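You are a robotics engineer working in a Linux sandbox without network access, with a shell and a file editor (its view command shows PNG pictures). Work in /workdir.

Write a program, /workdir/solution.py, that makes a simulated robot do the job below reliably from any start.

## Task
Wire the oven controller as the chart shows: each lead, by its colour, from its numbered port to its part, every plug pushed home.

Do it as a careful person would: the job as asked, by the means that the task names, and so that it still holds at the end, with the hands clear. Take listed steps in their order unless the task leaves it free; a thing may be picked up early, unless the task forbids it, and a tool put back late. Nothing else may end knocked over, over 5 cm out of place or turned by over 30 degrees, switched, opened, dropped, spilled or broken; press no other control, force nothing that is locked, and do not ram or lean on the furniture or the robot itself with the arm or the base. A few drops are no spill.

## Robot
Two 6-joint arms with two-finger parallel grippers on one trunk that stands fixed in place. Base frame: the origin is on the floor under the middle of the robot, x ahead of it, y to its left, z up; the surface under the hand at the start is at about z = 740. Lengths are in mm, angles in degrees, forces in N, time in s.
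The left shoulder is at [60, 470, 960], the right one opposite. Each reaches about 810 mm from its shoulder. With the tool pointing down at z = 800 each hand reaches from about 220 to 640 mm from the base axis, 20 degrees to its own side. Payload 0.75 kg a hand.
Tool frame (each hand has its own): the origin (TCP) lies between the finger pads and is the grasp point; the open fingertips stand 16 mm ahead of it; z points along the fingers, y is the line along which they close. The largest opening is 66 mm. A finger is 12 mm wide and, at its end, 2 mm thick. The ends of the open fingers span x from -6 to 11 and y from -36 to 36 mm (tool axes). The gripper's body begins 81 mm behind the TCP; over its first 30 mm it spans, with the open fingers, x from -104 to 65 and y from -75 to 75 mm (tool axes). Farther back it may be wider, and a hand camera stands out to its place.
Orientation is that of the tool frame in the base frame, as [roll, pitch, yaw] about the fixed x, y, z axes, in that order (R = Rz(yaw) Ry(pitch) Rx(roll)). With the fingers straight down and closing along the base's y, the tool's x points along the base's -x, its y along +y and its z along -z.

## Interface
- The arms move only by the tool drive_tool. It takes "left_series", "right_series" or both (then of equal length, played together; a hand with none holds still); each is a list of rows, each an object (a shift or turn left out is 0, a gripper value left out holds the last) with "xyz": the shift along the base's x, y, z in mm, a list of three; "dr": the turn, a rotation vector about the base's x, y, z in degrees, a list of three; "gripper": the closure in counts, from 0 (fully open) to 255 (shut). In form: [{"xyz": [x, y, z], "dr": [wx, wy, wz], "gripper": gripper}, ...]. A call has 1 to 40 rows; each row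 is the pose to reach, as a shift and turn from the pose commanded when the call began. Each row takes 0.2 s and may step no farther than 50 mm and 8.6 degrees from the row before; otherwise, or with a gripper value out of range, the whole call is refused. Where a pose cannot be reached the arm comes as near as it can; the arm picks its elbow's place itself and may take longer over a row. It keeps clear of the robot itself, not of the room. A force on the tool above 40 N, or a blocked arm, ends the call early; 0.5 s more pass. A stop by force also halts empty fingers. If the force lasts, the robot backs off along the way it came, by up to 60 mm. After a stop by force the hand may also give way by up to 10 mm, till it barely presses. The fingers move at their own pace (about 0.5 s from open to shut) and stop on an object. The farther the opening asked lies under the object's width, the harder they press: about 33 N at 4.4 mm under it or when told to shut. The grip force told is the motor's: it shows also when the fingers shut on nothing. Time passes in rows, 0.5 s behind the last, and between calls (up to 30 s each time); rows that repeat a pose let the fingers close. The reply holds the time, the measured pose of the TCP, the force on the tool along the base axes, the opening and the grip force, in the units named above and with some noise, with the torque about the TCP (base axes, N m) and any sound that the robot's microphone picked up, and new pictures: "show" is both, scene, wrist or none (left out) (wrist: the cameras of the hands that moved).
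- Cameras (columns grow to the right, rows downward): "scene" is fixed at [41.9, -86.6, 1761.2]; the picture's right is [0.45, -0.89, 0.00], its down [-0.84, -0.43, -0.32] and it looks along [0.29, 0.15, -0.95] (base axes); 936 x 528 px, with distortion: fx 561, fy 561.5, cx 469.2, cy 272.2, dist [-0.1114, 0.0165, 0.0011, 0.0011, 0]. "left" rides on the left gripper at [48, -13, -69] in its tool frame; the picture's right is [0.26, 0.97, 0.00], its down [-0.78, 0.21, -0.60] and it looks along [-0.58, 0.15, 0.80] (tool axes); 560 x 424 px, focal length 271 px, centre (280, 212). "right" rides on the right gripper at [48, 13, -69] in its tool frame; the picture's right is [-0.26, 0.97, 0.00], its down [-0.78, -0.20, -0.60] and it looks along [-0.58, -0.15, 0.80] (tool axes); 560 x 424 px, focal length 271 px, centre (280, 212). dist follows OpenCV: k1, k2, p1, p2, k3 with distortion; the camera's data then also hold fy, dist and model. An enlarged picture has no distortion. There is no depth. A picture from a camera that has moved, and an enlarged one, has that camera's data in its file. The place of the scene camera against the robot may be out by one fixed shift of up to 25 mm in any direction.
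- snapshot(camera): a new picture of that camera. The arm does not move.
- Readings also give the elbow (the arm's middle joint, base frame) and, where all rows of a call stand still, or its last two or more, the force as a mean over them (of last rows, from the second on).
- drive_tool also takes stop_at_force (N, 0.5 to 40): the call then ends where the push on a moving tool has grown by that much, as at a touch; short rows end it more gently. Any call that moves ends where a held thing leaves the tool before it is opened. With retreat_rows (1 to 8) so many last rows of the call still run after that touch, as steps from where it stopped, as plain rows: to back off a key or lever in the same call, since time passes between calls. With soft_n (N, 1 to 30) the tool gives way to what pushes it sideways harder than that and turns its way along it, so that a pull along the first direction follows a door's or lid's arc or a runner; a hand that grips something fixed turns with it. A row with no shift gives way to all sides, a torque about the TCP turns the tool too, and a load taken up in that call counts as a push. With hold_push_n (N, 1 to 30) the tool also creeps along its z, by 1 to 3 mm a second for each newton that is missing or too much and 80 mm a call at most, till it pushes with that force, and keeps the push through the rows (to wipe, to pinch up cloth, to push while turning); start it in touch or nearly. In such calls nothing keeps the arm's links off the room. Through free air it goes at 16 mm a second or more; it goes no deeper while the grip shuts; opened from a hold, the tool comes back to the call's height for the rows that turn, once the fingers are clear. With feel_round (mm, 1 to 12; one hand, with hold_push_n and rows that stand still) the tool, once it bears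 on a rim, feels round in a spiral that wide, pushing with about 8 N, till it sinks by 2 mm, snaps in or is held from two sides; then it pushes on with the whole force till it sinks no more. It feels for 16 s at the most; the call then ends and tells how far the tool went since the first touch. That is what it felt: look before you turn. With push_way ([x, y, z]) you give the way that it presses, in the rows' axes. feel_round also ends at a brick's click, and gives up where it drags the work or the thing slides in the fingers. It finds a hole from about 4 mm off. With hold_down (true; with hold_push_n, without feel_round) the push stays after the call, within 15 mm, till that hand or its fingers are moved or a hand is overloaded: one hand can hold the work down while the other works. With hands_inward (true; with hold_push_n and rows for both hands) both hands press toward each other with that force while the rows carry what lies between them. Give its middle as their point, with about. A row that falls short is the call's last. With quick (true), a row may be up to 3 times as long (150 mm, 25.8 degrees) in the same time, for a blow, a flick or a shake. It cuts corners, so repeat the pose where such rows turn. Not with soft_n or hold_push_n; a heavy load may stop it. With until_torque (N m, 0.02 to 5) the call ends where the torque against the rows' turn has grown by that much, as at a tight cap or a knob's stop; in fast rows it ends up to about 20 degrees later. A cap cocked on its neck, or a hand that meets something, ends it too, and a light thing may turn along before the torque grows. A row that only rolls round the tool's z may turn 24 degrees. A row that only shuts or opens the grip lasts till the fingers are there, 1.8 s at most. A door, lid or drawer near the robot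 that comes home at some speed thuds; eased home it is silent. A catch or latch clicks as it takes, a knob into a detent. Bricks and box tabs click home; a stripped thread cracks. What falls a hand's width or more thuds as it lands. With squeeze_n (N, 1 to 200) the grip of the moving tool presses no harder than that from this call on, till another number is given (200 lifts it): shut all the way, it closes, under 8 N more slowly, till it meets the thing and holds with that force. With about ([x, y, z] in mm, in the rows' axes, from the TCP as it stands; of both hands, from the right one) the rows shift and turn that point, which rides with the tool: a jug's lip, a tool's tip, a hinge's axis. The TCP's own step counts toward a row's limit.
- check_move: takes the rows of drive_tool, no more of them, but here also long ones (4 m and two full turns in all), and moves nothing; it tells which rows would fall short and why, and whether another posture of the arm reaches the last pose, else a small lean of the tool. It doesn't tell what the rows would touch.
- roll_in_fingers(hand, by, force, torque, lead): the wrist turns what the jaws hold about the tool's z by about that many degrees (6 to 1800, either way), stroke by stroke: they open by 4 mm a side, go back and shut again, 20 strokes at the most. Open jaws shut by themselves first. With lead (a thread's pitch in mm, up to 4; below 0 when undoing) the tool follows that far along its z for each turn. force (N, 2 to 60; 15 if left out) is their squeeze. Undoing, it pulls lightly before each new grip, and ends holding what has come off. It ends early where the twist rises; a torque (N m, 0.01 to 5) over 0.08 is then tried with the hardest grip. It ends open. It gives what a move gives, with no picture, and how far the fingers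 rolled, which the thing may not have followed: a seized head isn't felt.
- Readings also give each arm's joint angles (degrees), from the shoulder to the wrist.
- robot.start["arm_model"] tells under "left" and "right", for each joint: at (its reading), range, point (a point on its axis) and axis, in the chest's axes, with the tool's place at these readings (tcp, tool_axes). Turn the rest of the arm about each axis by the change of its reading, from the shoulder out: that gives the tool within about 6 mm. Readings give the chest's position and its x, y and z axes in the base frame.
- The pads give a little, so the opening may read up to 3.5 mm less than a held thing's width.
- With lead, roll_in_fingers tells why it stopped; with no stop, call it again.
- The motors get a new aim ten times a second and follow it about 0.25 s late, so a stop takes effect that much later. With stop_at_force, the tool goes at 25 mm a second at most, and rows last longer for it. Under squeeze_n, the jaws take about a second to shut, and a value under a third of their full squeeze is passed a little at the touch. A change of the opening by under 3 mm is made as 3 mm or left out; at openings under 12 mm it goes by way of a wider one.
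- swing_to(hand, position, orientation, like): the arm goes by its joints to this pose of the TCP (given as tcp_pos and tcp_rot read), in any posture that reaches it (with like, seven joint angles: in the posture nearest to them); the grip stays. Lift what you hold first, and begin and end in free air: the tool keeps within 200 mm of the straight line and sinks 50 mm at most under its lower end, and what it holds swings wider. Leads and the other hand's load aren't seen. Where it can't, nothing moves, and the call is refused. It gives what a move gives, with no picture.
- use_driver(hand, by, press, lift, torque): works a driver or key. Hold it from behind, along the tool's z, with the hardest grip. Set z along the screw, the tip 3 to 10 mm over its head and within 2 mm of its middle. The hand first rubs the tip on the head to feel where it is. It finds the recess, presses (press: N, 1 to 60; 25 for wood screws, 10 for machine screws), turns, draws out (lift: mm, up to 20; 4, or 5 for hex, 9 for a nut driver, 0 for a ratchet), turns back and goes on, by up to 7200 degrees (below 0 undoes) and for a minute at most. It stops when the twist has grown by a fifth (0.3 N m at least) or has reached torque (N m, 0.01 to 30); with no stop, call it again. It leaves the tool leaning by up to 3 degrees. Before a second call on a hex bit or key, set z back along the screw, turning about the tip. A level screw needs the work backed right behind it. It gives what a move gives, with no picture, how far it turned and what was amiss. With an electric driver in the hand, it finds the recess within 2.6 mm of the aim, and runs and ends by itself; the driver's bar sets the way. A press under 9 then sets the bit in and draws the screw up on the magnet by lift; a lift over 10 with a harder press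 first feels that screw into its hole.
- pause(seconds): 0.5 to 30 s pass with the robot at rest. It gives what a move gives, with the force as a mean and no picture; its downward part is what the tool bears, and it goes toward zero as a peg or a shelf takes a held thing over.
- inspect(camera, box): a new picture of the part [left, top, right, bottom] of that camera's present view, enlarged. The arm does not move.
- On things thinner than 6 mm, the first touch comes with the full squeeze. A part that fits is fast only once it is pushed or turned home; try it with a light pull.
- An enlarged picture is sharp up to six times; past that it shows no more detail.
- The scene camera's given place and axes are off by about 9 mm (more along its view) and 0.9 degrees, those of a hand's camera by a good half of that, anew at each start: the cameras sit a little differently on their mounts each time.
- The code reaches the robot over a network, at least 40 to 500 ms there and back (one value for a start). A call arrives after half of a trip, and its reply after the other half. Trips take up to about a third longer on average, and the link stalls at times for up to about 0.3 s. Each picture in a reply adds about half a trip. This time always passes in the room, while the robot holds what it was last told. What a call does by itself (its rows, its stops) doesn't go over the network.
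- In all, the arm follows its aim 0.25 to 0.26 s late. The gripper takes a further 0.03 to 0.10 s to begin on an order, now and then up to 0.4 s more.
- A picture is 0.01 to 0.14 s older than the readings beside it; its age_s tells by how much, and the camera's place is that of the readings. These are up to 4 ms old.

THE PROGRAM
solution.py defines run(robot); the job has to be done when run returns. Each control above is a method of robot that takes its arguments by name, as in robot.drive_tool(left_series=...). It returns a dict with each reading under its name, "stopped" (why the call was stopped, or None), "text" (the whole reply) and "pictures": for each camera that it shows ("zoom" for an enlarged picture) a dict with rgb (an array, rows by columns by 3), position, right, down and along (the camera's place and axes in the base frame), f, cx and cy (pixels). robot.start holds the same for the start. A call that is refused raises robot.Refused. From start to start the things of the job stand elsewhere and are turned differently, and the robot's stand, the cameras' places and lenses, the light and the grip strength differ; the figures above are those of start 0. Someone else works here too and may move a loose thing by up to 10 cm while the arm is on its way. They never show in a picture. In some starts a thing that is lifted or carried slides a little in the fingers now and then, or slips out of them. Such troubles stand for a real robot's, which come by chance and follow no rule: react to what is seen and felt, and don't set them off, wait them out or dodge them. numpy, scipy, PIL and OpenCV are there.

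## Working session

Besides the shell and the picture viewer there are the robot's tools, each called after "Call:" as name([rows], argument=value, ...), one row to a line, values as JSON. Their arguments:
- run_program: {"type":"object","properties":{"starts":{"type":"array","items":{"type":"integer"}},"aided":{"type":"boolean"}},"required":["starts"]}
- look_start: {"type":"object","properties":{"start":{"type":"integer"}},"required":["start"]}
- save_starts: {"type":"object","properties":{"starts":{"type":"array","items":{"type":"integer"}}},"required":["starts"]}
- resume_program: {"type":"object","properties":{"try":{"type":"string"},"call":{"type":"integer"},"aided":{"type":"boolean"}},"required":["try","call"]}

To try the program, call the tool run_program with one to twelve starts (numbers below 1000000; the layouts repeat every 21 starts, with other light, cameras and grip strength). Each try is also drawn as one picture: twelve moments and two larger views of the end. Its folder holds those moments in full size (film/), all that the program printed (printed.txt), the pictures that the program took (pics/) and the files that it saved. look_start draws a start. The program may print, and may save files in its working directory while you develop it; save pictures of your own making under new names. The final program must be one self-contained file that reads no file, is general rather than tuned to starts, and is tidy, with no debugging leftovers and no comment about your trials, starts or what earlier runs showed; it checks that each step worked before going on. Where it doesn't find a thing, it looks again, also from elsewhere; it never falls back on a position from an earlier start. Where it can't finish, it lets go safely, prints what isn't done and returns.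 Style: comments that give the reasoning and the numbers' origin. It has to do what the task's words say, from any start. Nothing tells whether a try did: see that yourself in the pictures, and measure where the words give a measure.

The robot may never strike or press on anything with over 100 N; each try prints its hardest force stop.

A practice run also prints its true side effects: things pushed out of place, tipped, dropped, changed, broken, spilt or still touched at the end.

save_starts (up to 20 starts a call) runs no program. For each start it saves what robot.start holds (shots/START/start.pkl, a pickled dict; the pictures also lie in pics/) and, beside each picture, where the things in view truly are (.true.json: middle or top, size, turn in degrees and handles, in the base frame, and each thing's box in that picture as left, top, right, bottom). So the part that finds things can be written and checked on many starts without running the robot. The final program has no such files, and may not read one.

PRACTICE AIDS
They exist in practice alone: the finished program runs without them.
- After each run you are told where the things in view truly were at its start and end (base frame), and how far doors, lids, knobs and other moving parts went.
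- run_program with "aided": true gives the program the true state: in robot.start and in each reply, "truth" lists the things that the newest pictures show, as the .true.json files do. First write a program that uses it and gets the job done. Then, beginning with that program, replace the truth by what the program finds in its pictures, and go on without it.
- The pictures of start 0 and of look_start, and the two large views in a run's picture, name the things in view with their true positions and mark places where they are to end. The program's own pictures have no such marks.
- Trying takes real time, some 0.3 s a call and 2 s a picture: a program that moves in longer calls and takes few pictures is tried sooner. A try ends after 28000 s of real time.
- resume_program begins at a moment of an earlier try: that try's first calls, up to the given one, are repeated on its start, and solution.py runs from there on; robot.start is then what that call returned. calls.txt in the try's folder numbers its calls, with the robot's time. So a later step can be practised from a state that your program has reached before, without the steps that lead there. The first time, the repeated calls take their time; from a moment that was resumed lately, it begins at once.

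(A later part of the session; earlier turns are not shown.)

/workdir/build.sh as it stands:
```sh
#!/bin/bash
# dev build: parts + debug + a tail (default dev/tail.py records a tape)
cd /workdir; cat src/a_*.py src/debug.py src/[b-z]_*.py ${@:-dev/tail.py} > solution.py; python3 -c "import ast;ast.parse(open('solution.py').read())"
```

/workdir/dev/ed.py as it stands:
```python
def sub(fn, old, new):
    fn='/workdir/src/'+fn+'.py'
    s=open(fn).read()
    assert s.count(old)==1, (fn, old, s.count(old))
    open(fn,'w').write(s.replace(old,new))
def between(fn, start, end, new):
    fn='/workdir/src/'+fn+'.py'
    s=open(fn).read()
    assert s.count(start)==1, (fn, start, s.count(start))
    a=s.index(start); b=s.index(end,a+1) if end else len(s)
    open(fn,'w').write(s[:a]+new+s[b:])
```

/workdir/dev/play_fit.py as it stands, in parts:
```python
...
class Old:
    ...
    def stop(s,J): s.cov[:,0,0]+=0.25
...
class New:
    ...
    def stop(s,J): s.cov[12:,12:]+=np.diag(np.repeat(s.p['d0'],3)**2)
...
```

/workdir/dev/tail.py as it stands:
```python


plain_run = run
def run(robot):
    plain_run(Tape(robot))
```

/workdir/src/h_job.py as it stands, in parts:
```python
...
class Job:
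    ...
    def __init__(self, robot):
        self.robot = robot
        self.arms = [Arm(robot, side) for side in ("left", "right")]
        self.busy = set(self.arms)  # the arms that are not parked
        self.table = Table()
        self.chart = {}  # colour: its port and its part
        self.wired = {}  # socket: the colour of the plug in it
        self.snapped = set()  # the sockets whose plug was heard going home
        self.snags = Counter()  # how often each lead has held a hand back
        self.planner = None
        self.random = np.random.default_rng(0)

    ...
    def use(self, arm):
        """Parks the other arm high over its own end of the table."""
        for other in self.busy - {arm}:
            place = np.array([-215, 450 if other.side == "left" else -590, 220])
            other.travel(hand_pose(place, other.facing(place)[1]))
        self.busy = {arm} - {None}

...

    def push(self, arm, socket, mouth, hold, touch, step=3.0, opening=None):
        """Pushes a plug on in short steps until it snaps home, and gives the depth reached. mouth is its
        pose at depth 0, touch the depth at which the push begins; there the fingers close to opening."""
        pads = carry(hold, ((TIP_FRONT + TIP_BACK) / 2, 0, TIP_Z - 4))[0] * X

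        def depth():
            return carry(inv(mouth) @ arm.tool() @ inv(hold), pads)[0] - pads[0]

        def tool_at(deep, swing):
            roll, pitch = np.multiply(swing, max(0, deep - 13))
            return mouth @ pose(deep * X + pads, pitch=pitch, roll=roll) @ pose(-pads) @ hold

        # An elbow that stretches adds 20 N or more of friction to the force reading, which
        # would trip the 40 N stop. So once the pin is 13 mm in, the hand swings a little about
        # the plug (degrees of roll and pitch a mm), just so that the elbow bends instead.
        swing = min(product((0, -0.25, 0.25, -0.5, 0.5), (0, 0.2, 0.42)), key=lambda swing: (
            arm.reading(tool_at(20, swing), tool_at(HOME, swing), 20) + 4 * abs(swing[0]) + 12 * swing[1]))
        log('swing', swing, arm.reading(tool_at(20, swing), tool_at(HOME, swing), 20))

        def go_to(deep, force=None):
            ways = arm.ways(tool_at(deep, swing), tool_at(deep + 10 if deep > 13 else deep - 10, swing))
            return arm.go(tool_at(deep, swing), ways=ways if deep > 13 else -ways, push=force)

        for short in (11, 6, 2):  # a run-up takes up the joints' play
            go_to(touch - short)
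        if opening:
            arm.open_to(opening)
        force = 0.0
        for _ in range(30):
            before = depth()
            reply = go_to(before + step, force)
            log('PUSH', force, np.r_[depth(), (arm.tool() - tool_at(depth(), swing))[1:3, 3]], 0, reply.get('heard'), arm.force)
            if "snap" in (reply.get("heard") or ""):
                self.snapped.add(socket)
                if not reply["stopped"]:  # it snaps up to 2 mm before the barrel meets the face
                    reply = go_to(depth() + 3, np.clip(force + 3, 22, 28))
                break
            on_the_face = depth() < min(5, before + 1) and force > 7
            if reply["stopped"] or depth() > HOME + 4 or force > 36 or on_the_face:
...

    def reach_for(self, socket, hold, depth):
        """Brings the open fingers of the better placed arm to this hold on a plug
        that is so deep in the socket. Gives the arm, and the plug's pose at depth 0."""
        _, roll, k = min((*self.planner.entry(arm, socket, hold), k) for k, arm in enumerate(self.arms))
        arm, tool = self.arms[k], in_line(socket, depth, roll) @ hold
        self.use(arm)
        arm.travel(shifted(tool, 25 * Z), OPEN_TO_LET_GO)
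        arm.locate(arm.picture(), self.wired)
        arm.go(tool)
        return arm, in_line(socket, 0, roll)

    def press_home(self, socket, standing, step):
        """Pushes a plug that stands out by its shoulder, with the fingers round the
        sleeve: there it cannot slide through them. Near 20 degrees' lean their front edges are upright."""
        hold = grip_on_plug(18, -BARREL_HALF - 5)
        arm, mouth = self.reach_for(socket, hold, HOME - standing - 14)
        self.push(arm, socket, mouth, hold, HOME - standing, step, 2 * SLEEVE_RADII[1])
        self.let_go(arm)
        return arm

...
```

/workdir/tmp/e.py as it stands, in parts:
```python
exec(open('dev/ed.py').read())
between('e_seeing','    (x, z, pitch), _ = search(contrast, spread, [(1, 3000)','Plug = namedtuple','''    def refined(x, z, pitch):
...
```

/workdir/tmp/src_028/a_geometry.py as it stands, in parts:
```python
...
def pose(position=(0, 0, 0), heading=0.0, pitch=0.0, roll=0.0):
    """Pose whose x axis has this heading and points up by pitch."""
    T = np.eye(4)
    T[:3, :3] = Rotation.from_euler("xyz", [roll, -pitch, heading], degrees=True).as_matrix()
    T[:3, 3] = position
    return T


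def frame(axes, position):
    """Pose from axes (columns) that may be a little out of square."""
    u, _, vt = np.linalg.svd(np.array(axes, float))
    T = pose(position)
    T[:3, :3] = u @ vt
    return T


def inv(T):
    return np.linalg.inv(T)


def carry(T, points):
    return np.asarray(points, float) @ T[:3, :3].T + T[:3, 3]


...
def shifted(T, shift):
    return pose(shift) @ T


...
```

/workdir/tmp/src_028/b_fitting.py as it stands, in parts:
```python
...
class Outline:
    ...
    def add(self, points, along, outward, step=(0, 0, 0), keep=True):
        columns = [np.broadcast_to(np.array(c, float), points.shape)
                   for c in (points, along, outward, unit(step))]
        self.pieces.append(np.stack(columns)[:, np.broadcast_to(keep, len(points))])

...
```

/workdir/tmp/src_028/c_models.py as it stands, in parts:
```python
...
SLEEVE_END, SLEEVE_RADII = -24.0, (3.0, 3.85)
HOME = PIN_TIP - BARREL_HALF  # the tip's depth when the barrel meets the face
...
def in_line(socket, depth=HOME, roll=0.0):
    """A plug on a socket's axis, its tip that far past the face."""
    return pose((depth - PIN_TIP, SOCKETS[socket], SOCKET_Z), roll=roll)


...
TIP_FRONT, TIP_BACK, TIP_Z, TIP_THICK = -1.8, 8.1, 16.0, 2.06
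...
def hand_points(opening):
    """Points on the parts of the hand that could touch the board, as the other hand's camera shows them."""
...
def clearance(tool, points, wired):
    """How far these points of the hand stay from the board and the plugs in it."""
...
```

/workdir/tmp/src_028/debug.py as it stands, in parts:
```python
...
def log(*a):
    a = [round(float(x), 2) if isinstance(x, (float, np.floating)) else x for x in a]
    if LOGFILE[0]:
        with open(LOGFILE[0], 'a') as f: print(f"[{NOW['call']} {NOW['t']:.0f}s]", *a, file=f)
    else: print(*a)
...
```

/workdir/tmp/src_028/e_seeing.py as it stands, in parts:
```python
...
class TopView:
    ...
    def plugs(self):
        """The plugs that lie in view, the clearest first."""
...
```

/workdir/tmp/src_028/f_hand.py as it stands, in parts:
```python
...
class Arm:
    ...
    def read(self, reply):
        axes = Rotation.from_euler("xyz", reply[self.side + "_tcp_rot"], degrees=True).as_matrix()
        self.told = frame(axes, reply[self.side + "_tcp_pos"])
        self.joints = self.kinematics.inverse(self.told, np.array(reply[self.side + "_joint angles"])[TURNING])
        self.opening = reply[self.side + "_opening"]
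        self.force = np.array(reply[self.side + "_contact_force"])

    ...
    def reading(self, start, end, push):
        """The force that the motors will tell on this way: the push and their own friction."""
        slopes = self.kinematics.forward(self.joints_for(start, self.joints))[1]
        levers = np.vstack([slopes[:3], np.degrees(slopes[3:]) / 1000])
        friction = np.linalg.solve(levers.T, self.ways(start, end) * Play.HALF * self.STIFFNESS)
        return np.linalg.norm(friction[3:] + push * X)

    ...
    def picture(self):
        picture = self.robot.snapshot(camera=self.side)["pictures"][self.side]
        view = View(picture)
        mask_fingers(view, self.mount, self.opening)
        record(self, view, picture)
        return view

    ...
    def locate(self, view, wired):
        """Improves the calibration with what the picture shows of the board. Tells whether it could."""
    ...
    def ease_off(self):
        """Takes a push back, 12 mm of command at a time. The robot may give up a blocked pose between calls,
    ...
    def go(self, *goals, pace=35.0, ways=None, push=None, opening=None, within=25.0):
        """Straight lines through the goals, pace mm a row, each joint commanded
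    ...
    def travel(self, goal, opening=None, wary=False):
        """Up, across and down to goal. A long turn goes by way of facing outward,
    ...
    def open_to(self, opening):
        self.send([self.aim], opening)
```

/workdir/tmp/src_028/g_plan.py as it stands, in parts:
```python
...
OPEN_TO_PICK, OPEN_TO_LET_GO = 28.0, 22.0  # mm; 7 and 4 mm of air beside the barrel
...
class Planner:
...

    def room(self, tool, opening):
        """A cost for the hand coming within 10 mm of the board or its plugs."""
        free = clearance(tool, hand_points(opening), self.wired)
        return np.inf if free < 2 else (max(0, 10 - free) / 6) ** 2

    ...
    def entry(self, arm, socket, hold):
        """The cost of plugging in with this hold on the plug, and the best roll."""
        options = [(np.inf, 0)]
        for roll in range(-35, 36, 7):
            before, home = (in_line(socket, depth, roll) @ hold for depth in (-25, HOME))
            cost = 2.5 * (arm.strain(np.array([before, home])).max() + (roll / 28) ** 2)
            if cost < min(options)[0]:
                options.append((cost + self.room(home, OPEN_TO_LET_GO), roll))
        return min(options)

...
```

```bash
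cd /workdir && cat dev/pushstat.py; python3 dev/pushstat.py 028 | head -70
```

```text
import re,glob,sys,collections,numpy as np
P=[]
for run in sorted(sum((glob.glob(f'runs/{p}_*') for p in sys.argv[1:]),[])):
    cur=None; side=None; entry=None
    for l in open(run+'/log.txt'):
        m=re.search(r'send (\w+) .* q \[([^\]]*)\]',l)
        if m:
            side=m[1]; q=np.array(m[2].split(),float)
            if cur and 'stopped' in l: cur['stop']=True
        m=re.search(r'entry (.*) (\S+) (\S+)$',l)
        if m: entry=(m[1],float(m[2]),int(m[3]))
        m=re.search(r'\[(\d+) .*swing \((.*), (.*)\) (\S+)',l)
        if m: cur=dict(run=run[5:],n=int(m[1]),side=side,q=q,entry=entry,swing=(float(m[2]),float(m[3])),pred=float(m[4]),rows=[],stop=False,snap=False); P.append(cur); entry=None
        m=re.search(r'PUSH (\S+) \[([^\]]*)\] 0 (\S+) \[([^\]]*)\]',l)
        if m: cur['rows'].append([float(m[1]),*map(float,m[2].split()),*map(float,m[4].split())]); cur['snap']|=m[3]=='snap'
        if 'seat' in l: cur=None
import pickle; pickle.dump(P,open('tmp/pushes.pkl','wb'))
G=collections.defaultdict(list)
for p in P:
    if p['entry'] and p['rows'] and max(r[1] for r in p['rows'])>10: G[p['entry'][0],p['side'],'far' if abs(p['q'][0])>48 else 'near'].append(p)
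for k in sorted(G):
    v=G[k]; f=[max(r[0] for r in p['rows']) for p in v]; F=[max(np.linalg.norm(r[4:]) for r in p['rows']) for p in v]
    print(k,len(v),'fail',sum(not p['snap'] for p in v),'force',np.percentile(f,[50,90]).round(),'read',np.percentile(F,[50,90]).round(),collections.Counter(p['swing'] for p in v).most_common(2))
('ALARME', 'right', 'near') 12 fail 0 force [17. 22.] read [25. 27.] [((0.5, 0.42), 9), ((0.25, 0.42), 3)]
('FAISCA', 'right', 'near') 12 fail 0 force [18. 23.] read [22. 29.] [((0.25, 0.42), 4), ((0.5, 0.42), 3)]
('FONTE', 'left', 'near') 12 fail 0 force [19. 22.] read [27. 30.] [((0.0, 0.42), 5), ((-0.5, 0.2), 3)]
('GAS', 'right', 'far') 1 fail 0 force [17. 17.] read [26. 26.] [((0.25, 0.42), 1)]
('GAS', 'right', 'near') 11 fail 0 force [19. 26.] read [26. 32.] [((0.5, 0.0), 4), ((0.25, 0.2), 4)]
('SONDA', 'left', 'near') 12 fail 0 force [16. 20.] read [22. 24.] [((-0.5, 0.0), 5), ((-0.5, 0.2), 3)]
('port 1', 'left', 'far') 6 fail 0 force [22. 28.] read [26. 34.] [((0.0, 0.42), 5), ((-0.25, 0.2), 1)]
('port 1', 'left', 'near') 6 fail 0 force [21. 26.] read [25. 34.] [((-0.25, 0.2), 4), ((-0.5, 0.2), 1)]
('port 2', 'left', 'far') 7 fail 0 force [22. 30.] read [25. 34.] [((0.0, 0.42), 4), ((-0.25, 0.2), 2)]
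('port 2', 'left', 'near') 5 fail 0 force [19. 21.] read [22. 26.] [((-0.25, 0.2), 3), ((-0.5, 0.0), 2)]
('port 3', 'left', 'far') 9 fail 2 force [20. 35.] read [29. 39.] [((-0.25, 0.0), 4), ((-0.25, 0.2), 3)]
('port 3', 'left', 'near') 3 fail 0 force [17. 23.] read [27. 29.] [((-0.25, 0.2), 2), ((-0.25, 0.42), 1)]
('port 3', 'right', 'far') 1 fail 1 force [25. 25.] read [33. 33.] [((0.25, 0.0), 1)]
('port 4', 'left', 'far') 4 fail 1 force [22. 30.] read [29. 34.] [((-0.25, 0.2), 2), ((-0.25, 0.0), 1)]
('port 4', 'right', 'far') 9 fail 1 force [20. 32.] read [25. 35.] [((0.25, 0.0), 4), ((0.25, 0.2), 2)]
('port 5', 'left', 'far') 2 fail 1 force [21. 23.] read [30. 31.] [((-0.25, 0.2), 1), ((0.0, 0.42), 1)]
('port 5', 'right', 'far') 9 fail 0 force [19. 24.] read [26. 33.] [((0.25, 0.2), 6), ((0.25, 0.0), 2)]
('port 5', 'right', 'near') 1 fail 0 force [26. 26.] read [39. 39.] [((0.25, 0.42), 1)]
```

```bash
cd /workdir && cat dev/ed.py && cat > tmp/e1.py <<'EOF'
exec(open('dev/ed.py').read())
s=open('src/h_job.py').read()
a=s.index("    def push(self, arm, socket, mouth"); b=s.index("    def reach_for(")
s=s[:a]+'''    def push(self, arm, socket, mouth, hold, touch, step=3.0, opening=None):
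        """Pushes a plug on in short steps until it snaps home, and gives the depth reached. mouth is its
        pose at depth 0, touch the depth at which the push begins; there the fingers close to opening."""
        stroke = Stroke(arm, mouth, hold)
        for short in (11, 6, 2):  # a run-up takes up the joints' play
            stroke.go_to(touch - short)
        if opening:
            arm.open_to(opening)
        force, twisting = 0.0, False
        for _ in range(30):
            before = stroke.depth()
            reply = stroke.go_to(before + step, force, twisting)
            depth = stroke.depth()
            log('PUSH', force, np.r_[depth, (arm.tool() - stroke.tool_at(depth))[1:3, 3]], stroke.twist, reply.get('heard'), arm.force)
            if "snap" in (reply.get("heard") or ""):
                self.snapped.add(socket)
                if not reply["stopped"]:  # it snaps up to 2 mm before the barrel meets the face
                    reply = stroke.go_to(depth + 3, np.clip(force + 3, 22, 28))
                break
            on_the_face = depth < min(5, before + 1) and force > 7
            if reply["stopped"] or depth > HOME + 4 or force > 36 or on_the_face:
                break
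            force = max(0, force + 1.2 * (before + step - depth))  # the arm gives by a mm for 1.2 N
            # The socket's spring takes 11 to 21 N from 19 mm on. A plug that sticks there is twisted, as room allows.
            twisting = (15 < depth < before + 1.5 and force > 12
                        and np.isfinite(self.planner.room(stroke.tool_at(HOME, stroke.TWIST), OPEN_TO_LET_GO)))
        if not reply["stopped"]:
            arm.ease_off()
        return stroke.depth()

'''+s[b:]
old='''        _, roll, k = min((*self.planner.entry(arm, socket, hold), k) for k, arm in enumerate(self.arms))
        arm, tool = self.arms[k], in_line(socket, depth, roll) @ hold
'''
new='''        arm = min(self.arms, key=lambda arm: self.planner.entry(arm, socket, hold)[0] + 4 * self.presses[socket, arm])
        roll = self.planner.entry(arm, socket, hold)[1]
        tool = in_line(socket, depth, roll) @ hold
'''
assert old in s; s=s.replace(old,new)
old='''        self.push(arm, socket, mouth, hold, HOME - standing, step, 2 * SLEEVE_RADII[1])
'''
assert old in s; s=s.replace(old,"        self.presses[socket, arm] += 1\n"+old)
old='''        self.planner = None
'''
assert old in s; s=s.replace(old,"        self.presses = Counter()  # for each socket and arm; the arms take turns where both reach\n"+old)
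open('src/h_job.py','w').write(s)
s=open('src/f_hand.py').read()
s+='''

class Stroke:
    """The hand's way as it pushes a plug in. mouth is the plug's pose at depth 0, hold the tool's in the plug's frame.

    An elbow that stretches adds 20 N or more of friction to the force reading, which would trip the 40 N stop.
    So once the pin is guided, the hand swings a little about the plug, just so that the elbow bends instead."""

    GUIDED = 13.0  # mm of depth
    TWIST = 1.5  # degrees a step: enough to keep all joints sliding, so that their friction does not swallow the push

    def __init__(self, arm, mouth, hold):
        self.arm, self.mouth, self.hold = arm, mouth, hold
        self.pads = carry(hold, ((TIP_FRONT + TIP_BACK) / 2, 0, TIP_Z - 4))[0] * X
        self.twist, self.way = 0.0, 1
        readings = {}
        for self.swing in product((0, -0.25, 0.25, -0.5, 0.5), (0, 0.2, 0.42)):  # degrees of roll and pitch a mm
            readings[self.swing] = arm.reading(self.tool_at(20), self.tool_at(HOME), 20)
        self.swing = min(readings, key=lambda swing: readings[swing] + 4 * abs(swing[0]) + 12 * swing[1])
        self.way = min((-1, 1), key=lambda way: arm.reading(self.tool_at(20), self.tool_at(21, 3 * way), 20))
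        log('swing', self.swing, readings[self.swing])

    def depth(self):
        return carry(inv(self.mouth) @ self.arm.tool() @ inv(self.hold), self.pads)[0] - self.pads[0]

    def tool_at(self, depth, twist=0.0):
        """The tool's pose with the plug so deep, and twisted on by so much more."""
        roll, pitch = np.multiply(self.swing, max(0, depth - self.GUIDED))
        roll += self.way * (self.twist + twist)
        return self.mouth @ pose(depth * X + self.pads, pitch=pitch, roll=roll) @ pose(-self.pads) @ self.hold

    def go_to(self, depth, force=None, twisting=False):
        self.twist += self.TWIST * twisting
        ahead = 1 if depth > self.GUIDED else -1  # the joints' ways are taken from the same side of the bend
        ways = ahead * self.arm.ways(self.tool_at(depth), self.tool_at(depth + 10 * ahead, 10 * twisting))
        return self.arm.go(self.tool_at(depth), ways=ways, push=force)
'''
open('src/f_hand.py','w').write(s)
EOF
python3 tmp/e1.py && ./build.sh && tail -c 300 src/f_hand.py && head -c 200 src/g_plan.py; cat dev/summary.py; cat dev/ends.py
```

```text
def sub(fn, old, new):
    fn='/workdir/src/'+fn+'.py'
    s=open(fn).read()
    assert s.count(old)==1, (fn, old, s.count(old))
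    open(fn,'w').write(s.replace(old,new))
def between(fn, start, end, new):
    fn='/workdir/src/'+fn+'.py'
    s=open(fn).read()
    assert s.count(start)==1, (fn, start, s.count(start))
    a=s.index(start); b=s.index(end,a+1) if end else len(s)
    open(fn,'w').write(s[:a]+new+s[b:])
 * twisting
        ahead = 1 if depth > self.GUIDED else -1  # the joints' ways are taken from the same side of the bend
        ways = ahead * self.arm.ways(self.tool_at(depth), self.tool_at(depth + 10 * ahead, 10 * twisting))
        return self.arm.go(self.tool_at(depth), ways=ways, push=force)


# ---------------------------------------------------------------- planning

OPEN_TO_PICK, OPEN_TO_LET_GO = 28.0, 22.0  # mm; 7 and 4 mm of air beside the barrel
TABLE_FRONT, TABLE_ENDS = -290, (-67# per run: moves, troubles, leads that moved without being handled
import re,sys,glob,numpy as np
rows=[]
for d in sorted(sum((glob.glob(f'runs/{p}_*') for p in sys.argv[1:]),[]),key=lambda d:(int(d.split('start')[1])%21,d)):
    n=int(d.split('start')[1]); known={}; moves=0; tr=0; ev=[]; handled=set(); mv=None; since=[]
    for l in open(d+'/log.txt'):
        if 'MOVE' in l: mv=l.split()[3][0]
        if 'TROUBLE' in l: tr+=1
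        if 'at grasp' in l: moves+=1; known.pop(mv,None); since.append(mv)
        if '] plugs' in l:
            P={}
            for c,v in re.findall(r'([a-z])\[([^\]]*)\]',l.split('] plugs')[1]): P.setdefault(c,[]).append(np.array(v.split(),float)[:2])
            for c,ps in P.items():
                if c==mv: continue
                if c in known and max(min(np.linalg.norm(p-q) for q in known[c]) for p in ps)>90 and len(known[c])>=2: ev.append(f'{c}@{moves}')
                if len(ps)==2: known[c]=ps
    ok='home' in open(d+'/printed.txt').read().split('\n')[-2] and 'All' in open(d+'/printed.txt').read()
    print(f'L{n%21:<2} {d[5:]:14} {"ok  " if ok else "FAIL"} moves {moves} troubles {tr}',' '.join(dict.fromkeys(ev)))
# true depth of every plug at the end of each run (last truth in the tape that lists it)
import sys,pickle,glob,numpy as np
for run in sorted(sum((glob.glob(f'runs/{p}*') for p in sys.argv[1:]),[])):
    last={}
    for part in sorted(glob.glob(run+'/tape*.pkl'))[-2:]:
        with open(part,'rb') as f:
            while True:
                try: name,kw,r=pickle.load(f)
                except EOFError: break
                for t in r.get('truth') or []:
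                    if 'plug' in t['name'] and abs(t['centre'][2]-780)<3: last[t['name'][0],round(t['centre'][1]/5)*5]=t['centre'][0]
    print(run[5:],*[f'{k[0]}{v:.1f}' for k,v in sorted(last.items())])
```

```bash
cd /workdir && cat > tmp/e2.py <<'EOF'
exec(open('dev/ed.py').read())
between('f_hand','        self.twist, self.way = 0.0, 1','    def depth(self):','''        self.twist = 0.0
        # The swing is in degrees of roll and of pitch a mm. Each has a price in N, since it loads the pin sideways.
        self.swing = min(product((0, -0.25, 0.25, -0.5, 0.5), (0, 0.2, 0.42)), key=lambda swing: (
            arm.reading(self.tool_at(20, 0, swing), self.tool_at(HOME, 0, swing), 20) + 4 * abs(swing[0]) + 12 * swing[1]))
        self.twist_step = min((-self.TWIST, self.TWIST),
                              key=lambda twist: arm.reading(self.tool_at(20), self.tool_at(21, 2 * twist), 20))
        log('swing', self.swing, arm.reading(self.tool_at(20), self.tool_at(HOME), 20))

''')
between('f_hand','    def tool_at(self, depth, twist=0.0):',None,'''    def tool_at(self, depth, twist=0.0, swing=None):
        """The tool's pose with the plug so deep, and twisted on by so much more."""
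        roll, pitch = np.multiply(swing or self.swing, max(0, depth - self.GUIDED))
        turned = pose(depth * X + self.pads, pitch=pitch, roll=roll + self.twist + twist)
        return self.mouth @ turned @ pose(-self.pads) @ self.hold

    def go_to(self, depth, force=None, twisting=False):
        twist = self.twist_step * twisting
        self.twist += twist
        ahead = 1 if depth > self.GUIDED else -1  # the joints' ways are taken on this side of where the swing begins
        ways = ahead * self.arm.ways(self.tool_at(depth), self.tool_at(depth + 10 * ahead, 7 * twist))
        return self.arm.go(self.tool_at(depth), ways=ways, push=force)
''')
sub('h_job','''            twisting = (15 < depth < before + 1.5 and force > 12
                        and np.isfinite(self.planner.room(stroke.tool_at(HOME, stroke.TWIST), OPEN_TO_LET_GO)))
''','''            room = self.planner.room(stroke.tool_at(HOME, stroke.twist_step), OPEN_TO_LET_GO, socket)
            twisting = 15 < depth < before + 1.5 and force > 12 and np.isfinite(room)
''')
sub('g_plan','''    def room(self, tool, opening):
        """A cost for the hand coming within 10 mm of the board or its plugs."""
        free = clearance(tool, hand_points(opening), self.wired)
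''','''    def room(self, tool, opening, socket=None):
        """A cost for the hand coming within 10 mm of the board or its plugs, but for the one in socket."""
        free = clearance(tool, hand_points(opening), self.wired.keys() - {socket})
''')
sub('g_plan','self.room(home, OPEN_TO_LET_GO), roll','self.room(home, OPEN_TO_LET_GO, socket), roll')
sub('h_job','''        roll = self.planner.entry(arm, socket, hold)[1]
        tool = in_line(socket, depth, roll) @ hold
        self.use(arm)
        arm.travel(shifted(tool, 25 * Z), OPEN_TO_LET_GO)
        arm.locate(arm.picture(), self.wired)
        arm.go(tool)
''','''        roll = self.planner.entry(arm, socket, hold)[1]
        plug = in_line(socket, depth, roll)
        self.use(arm)
        arm.travel(plug @ pose(28 * Z) @ hold, OPEN_TO_LET_GO)
        arm.locate(arm.picture(), self.wired)
        arm.go(plug @ hold)
''')
EOF
python3 tmp/e2.py && ./build.sh && grep -h "entry port" runs/028_*/log.txt | awk '{print $4,$5,$NF}' | sort | uniq -c | sort -k3,3 -k4n | awk '{printf "%s%s:%s(%s) ",$2,$3,$4,$1}'; echo
```

```text
port1:-7(3) port1:0(9) port2:-14(2) port2:-7(6) port2:0(4) port3:-14(4) port3:-7(6) port3:0(2) port3:14(1) port4:-14(1) port4:-7(3) port4:7(5) port4:14(4) port5:-21(1) port5:-7(1) port5:0(2) port5:7(6) port5:14(1) port5:21(1) 
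```

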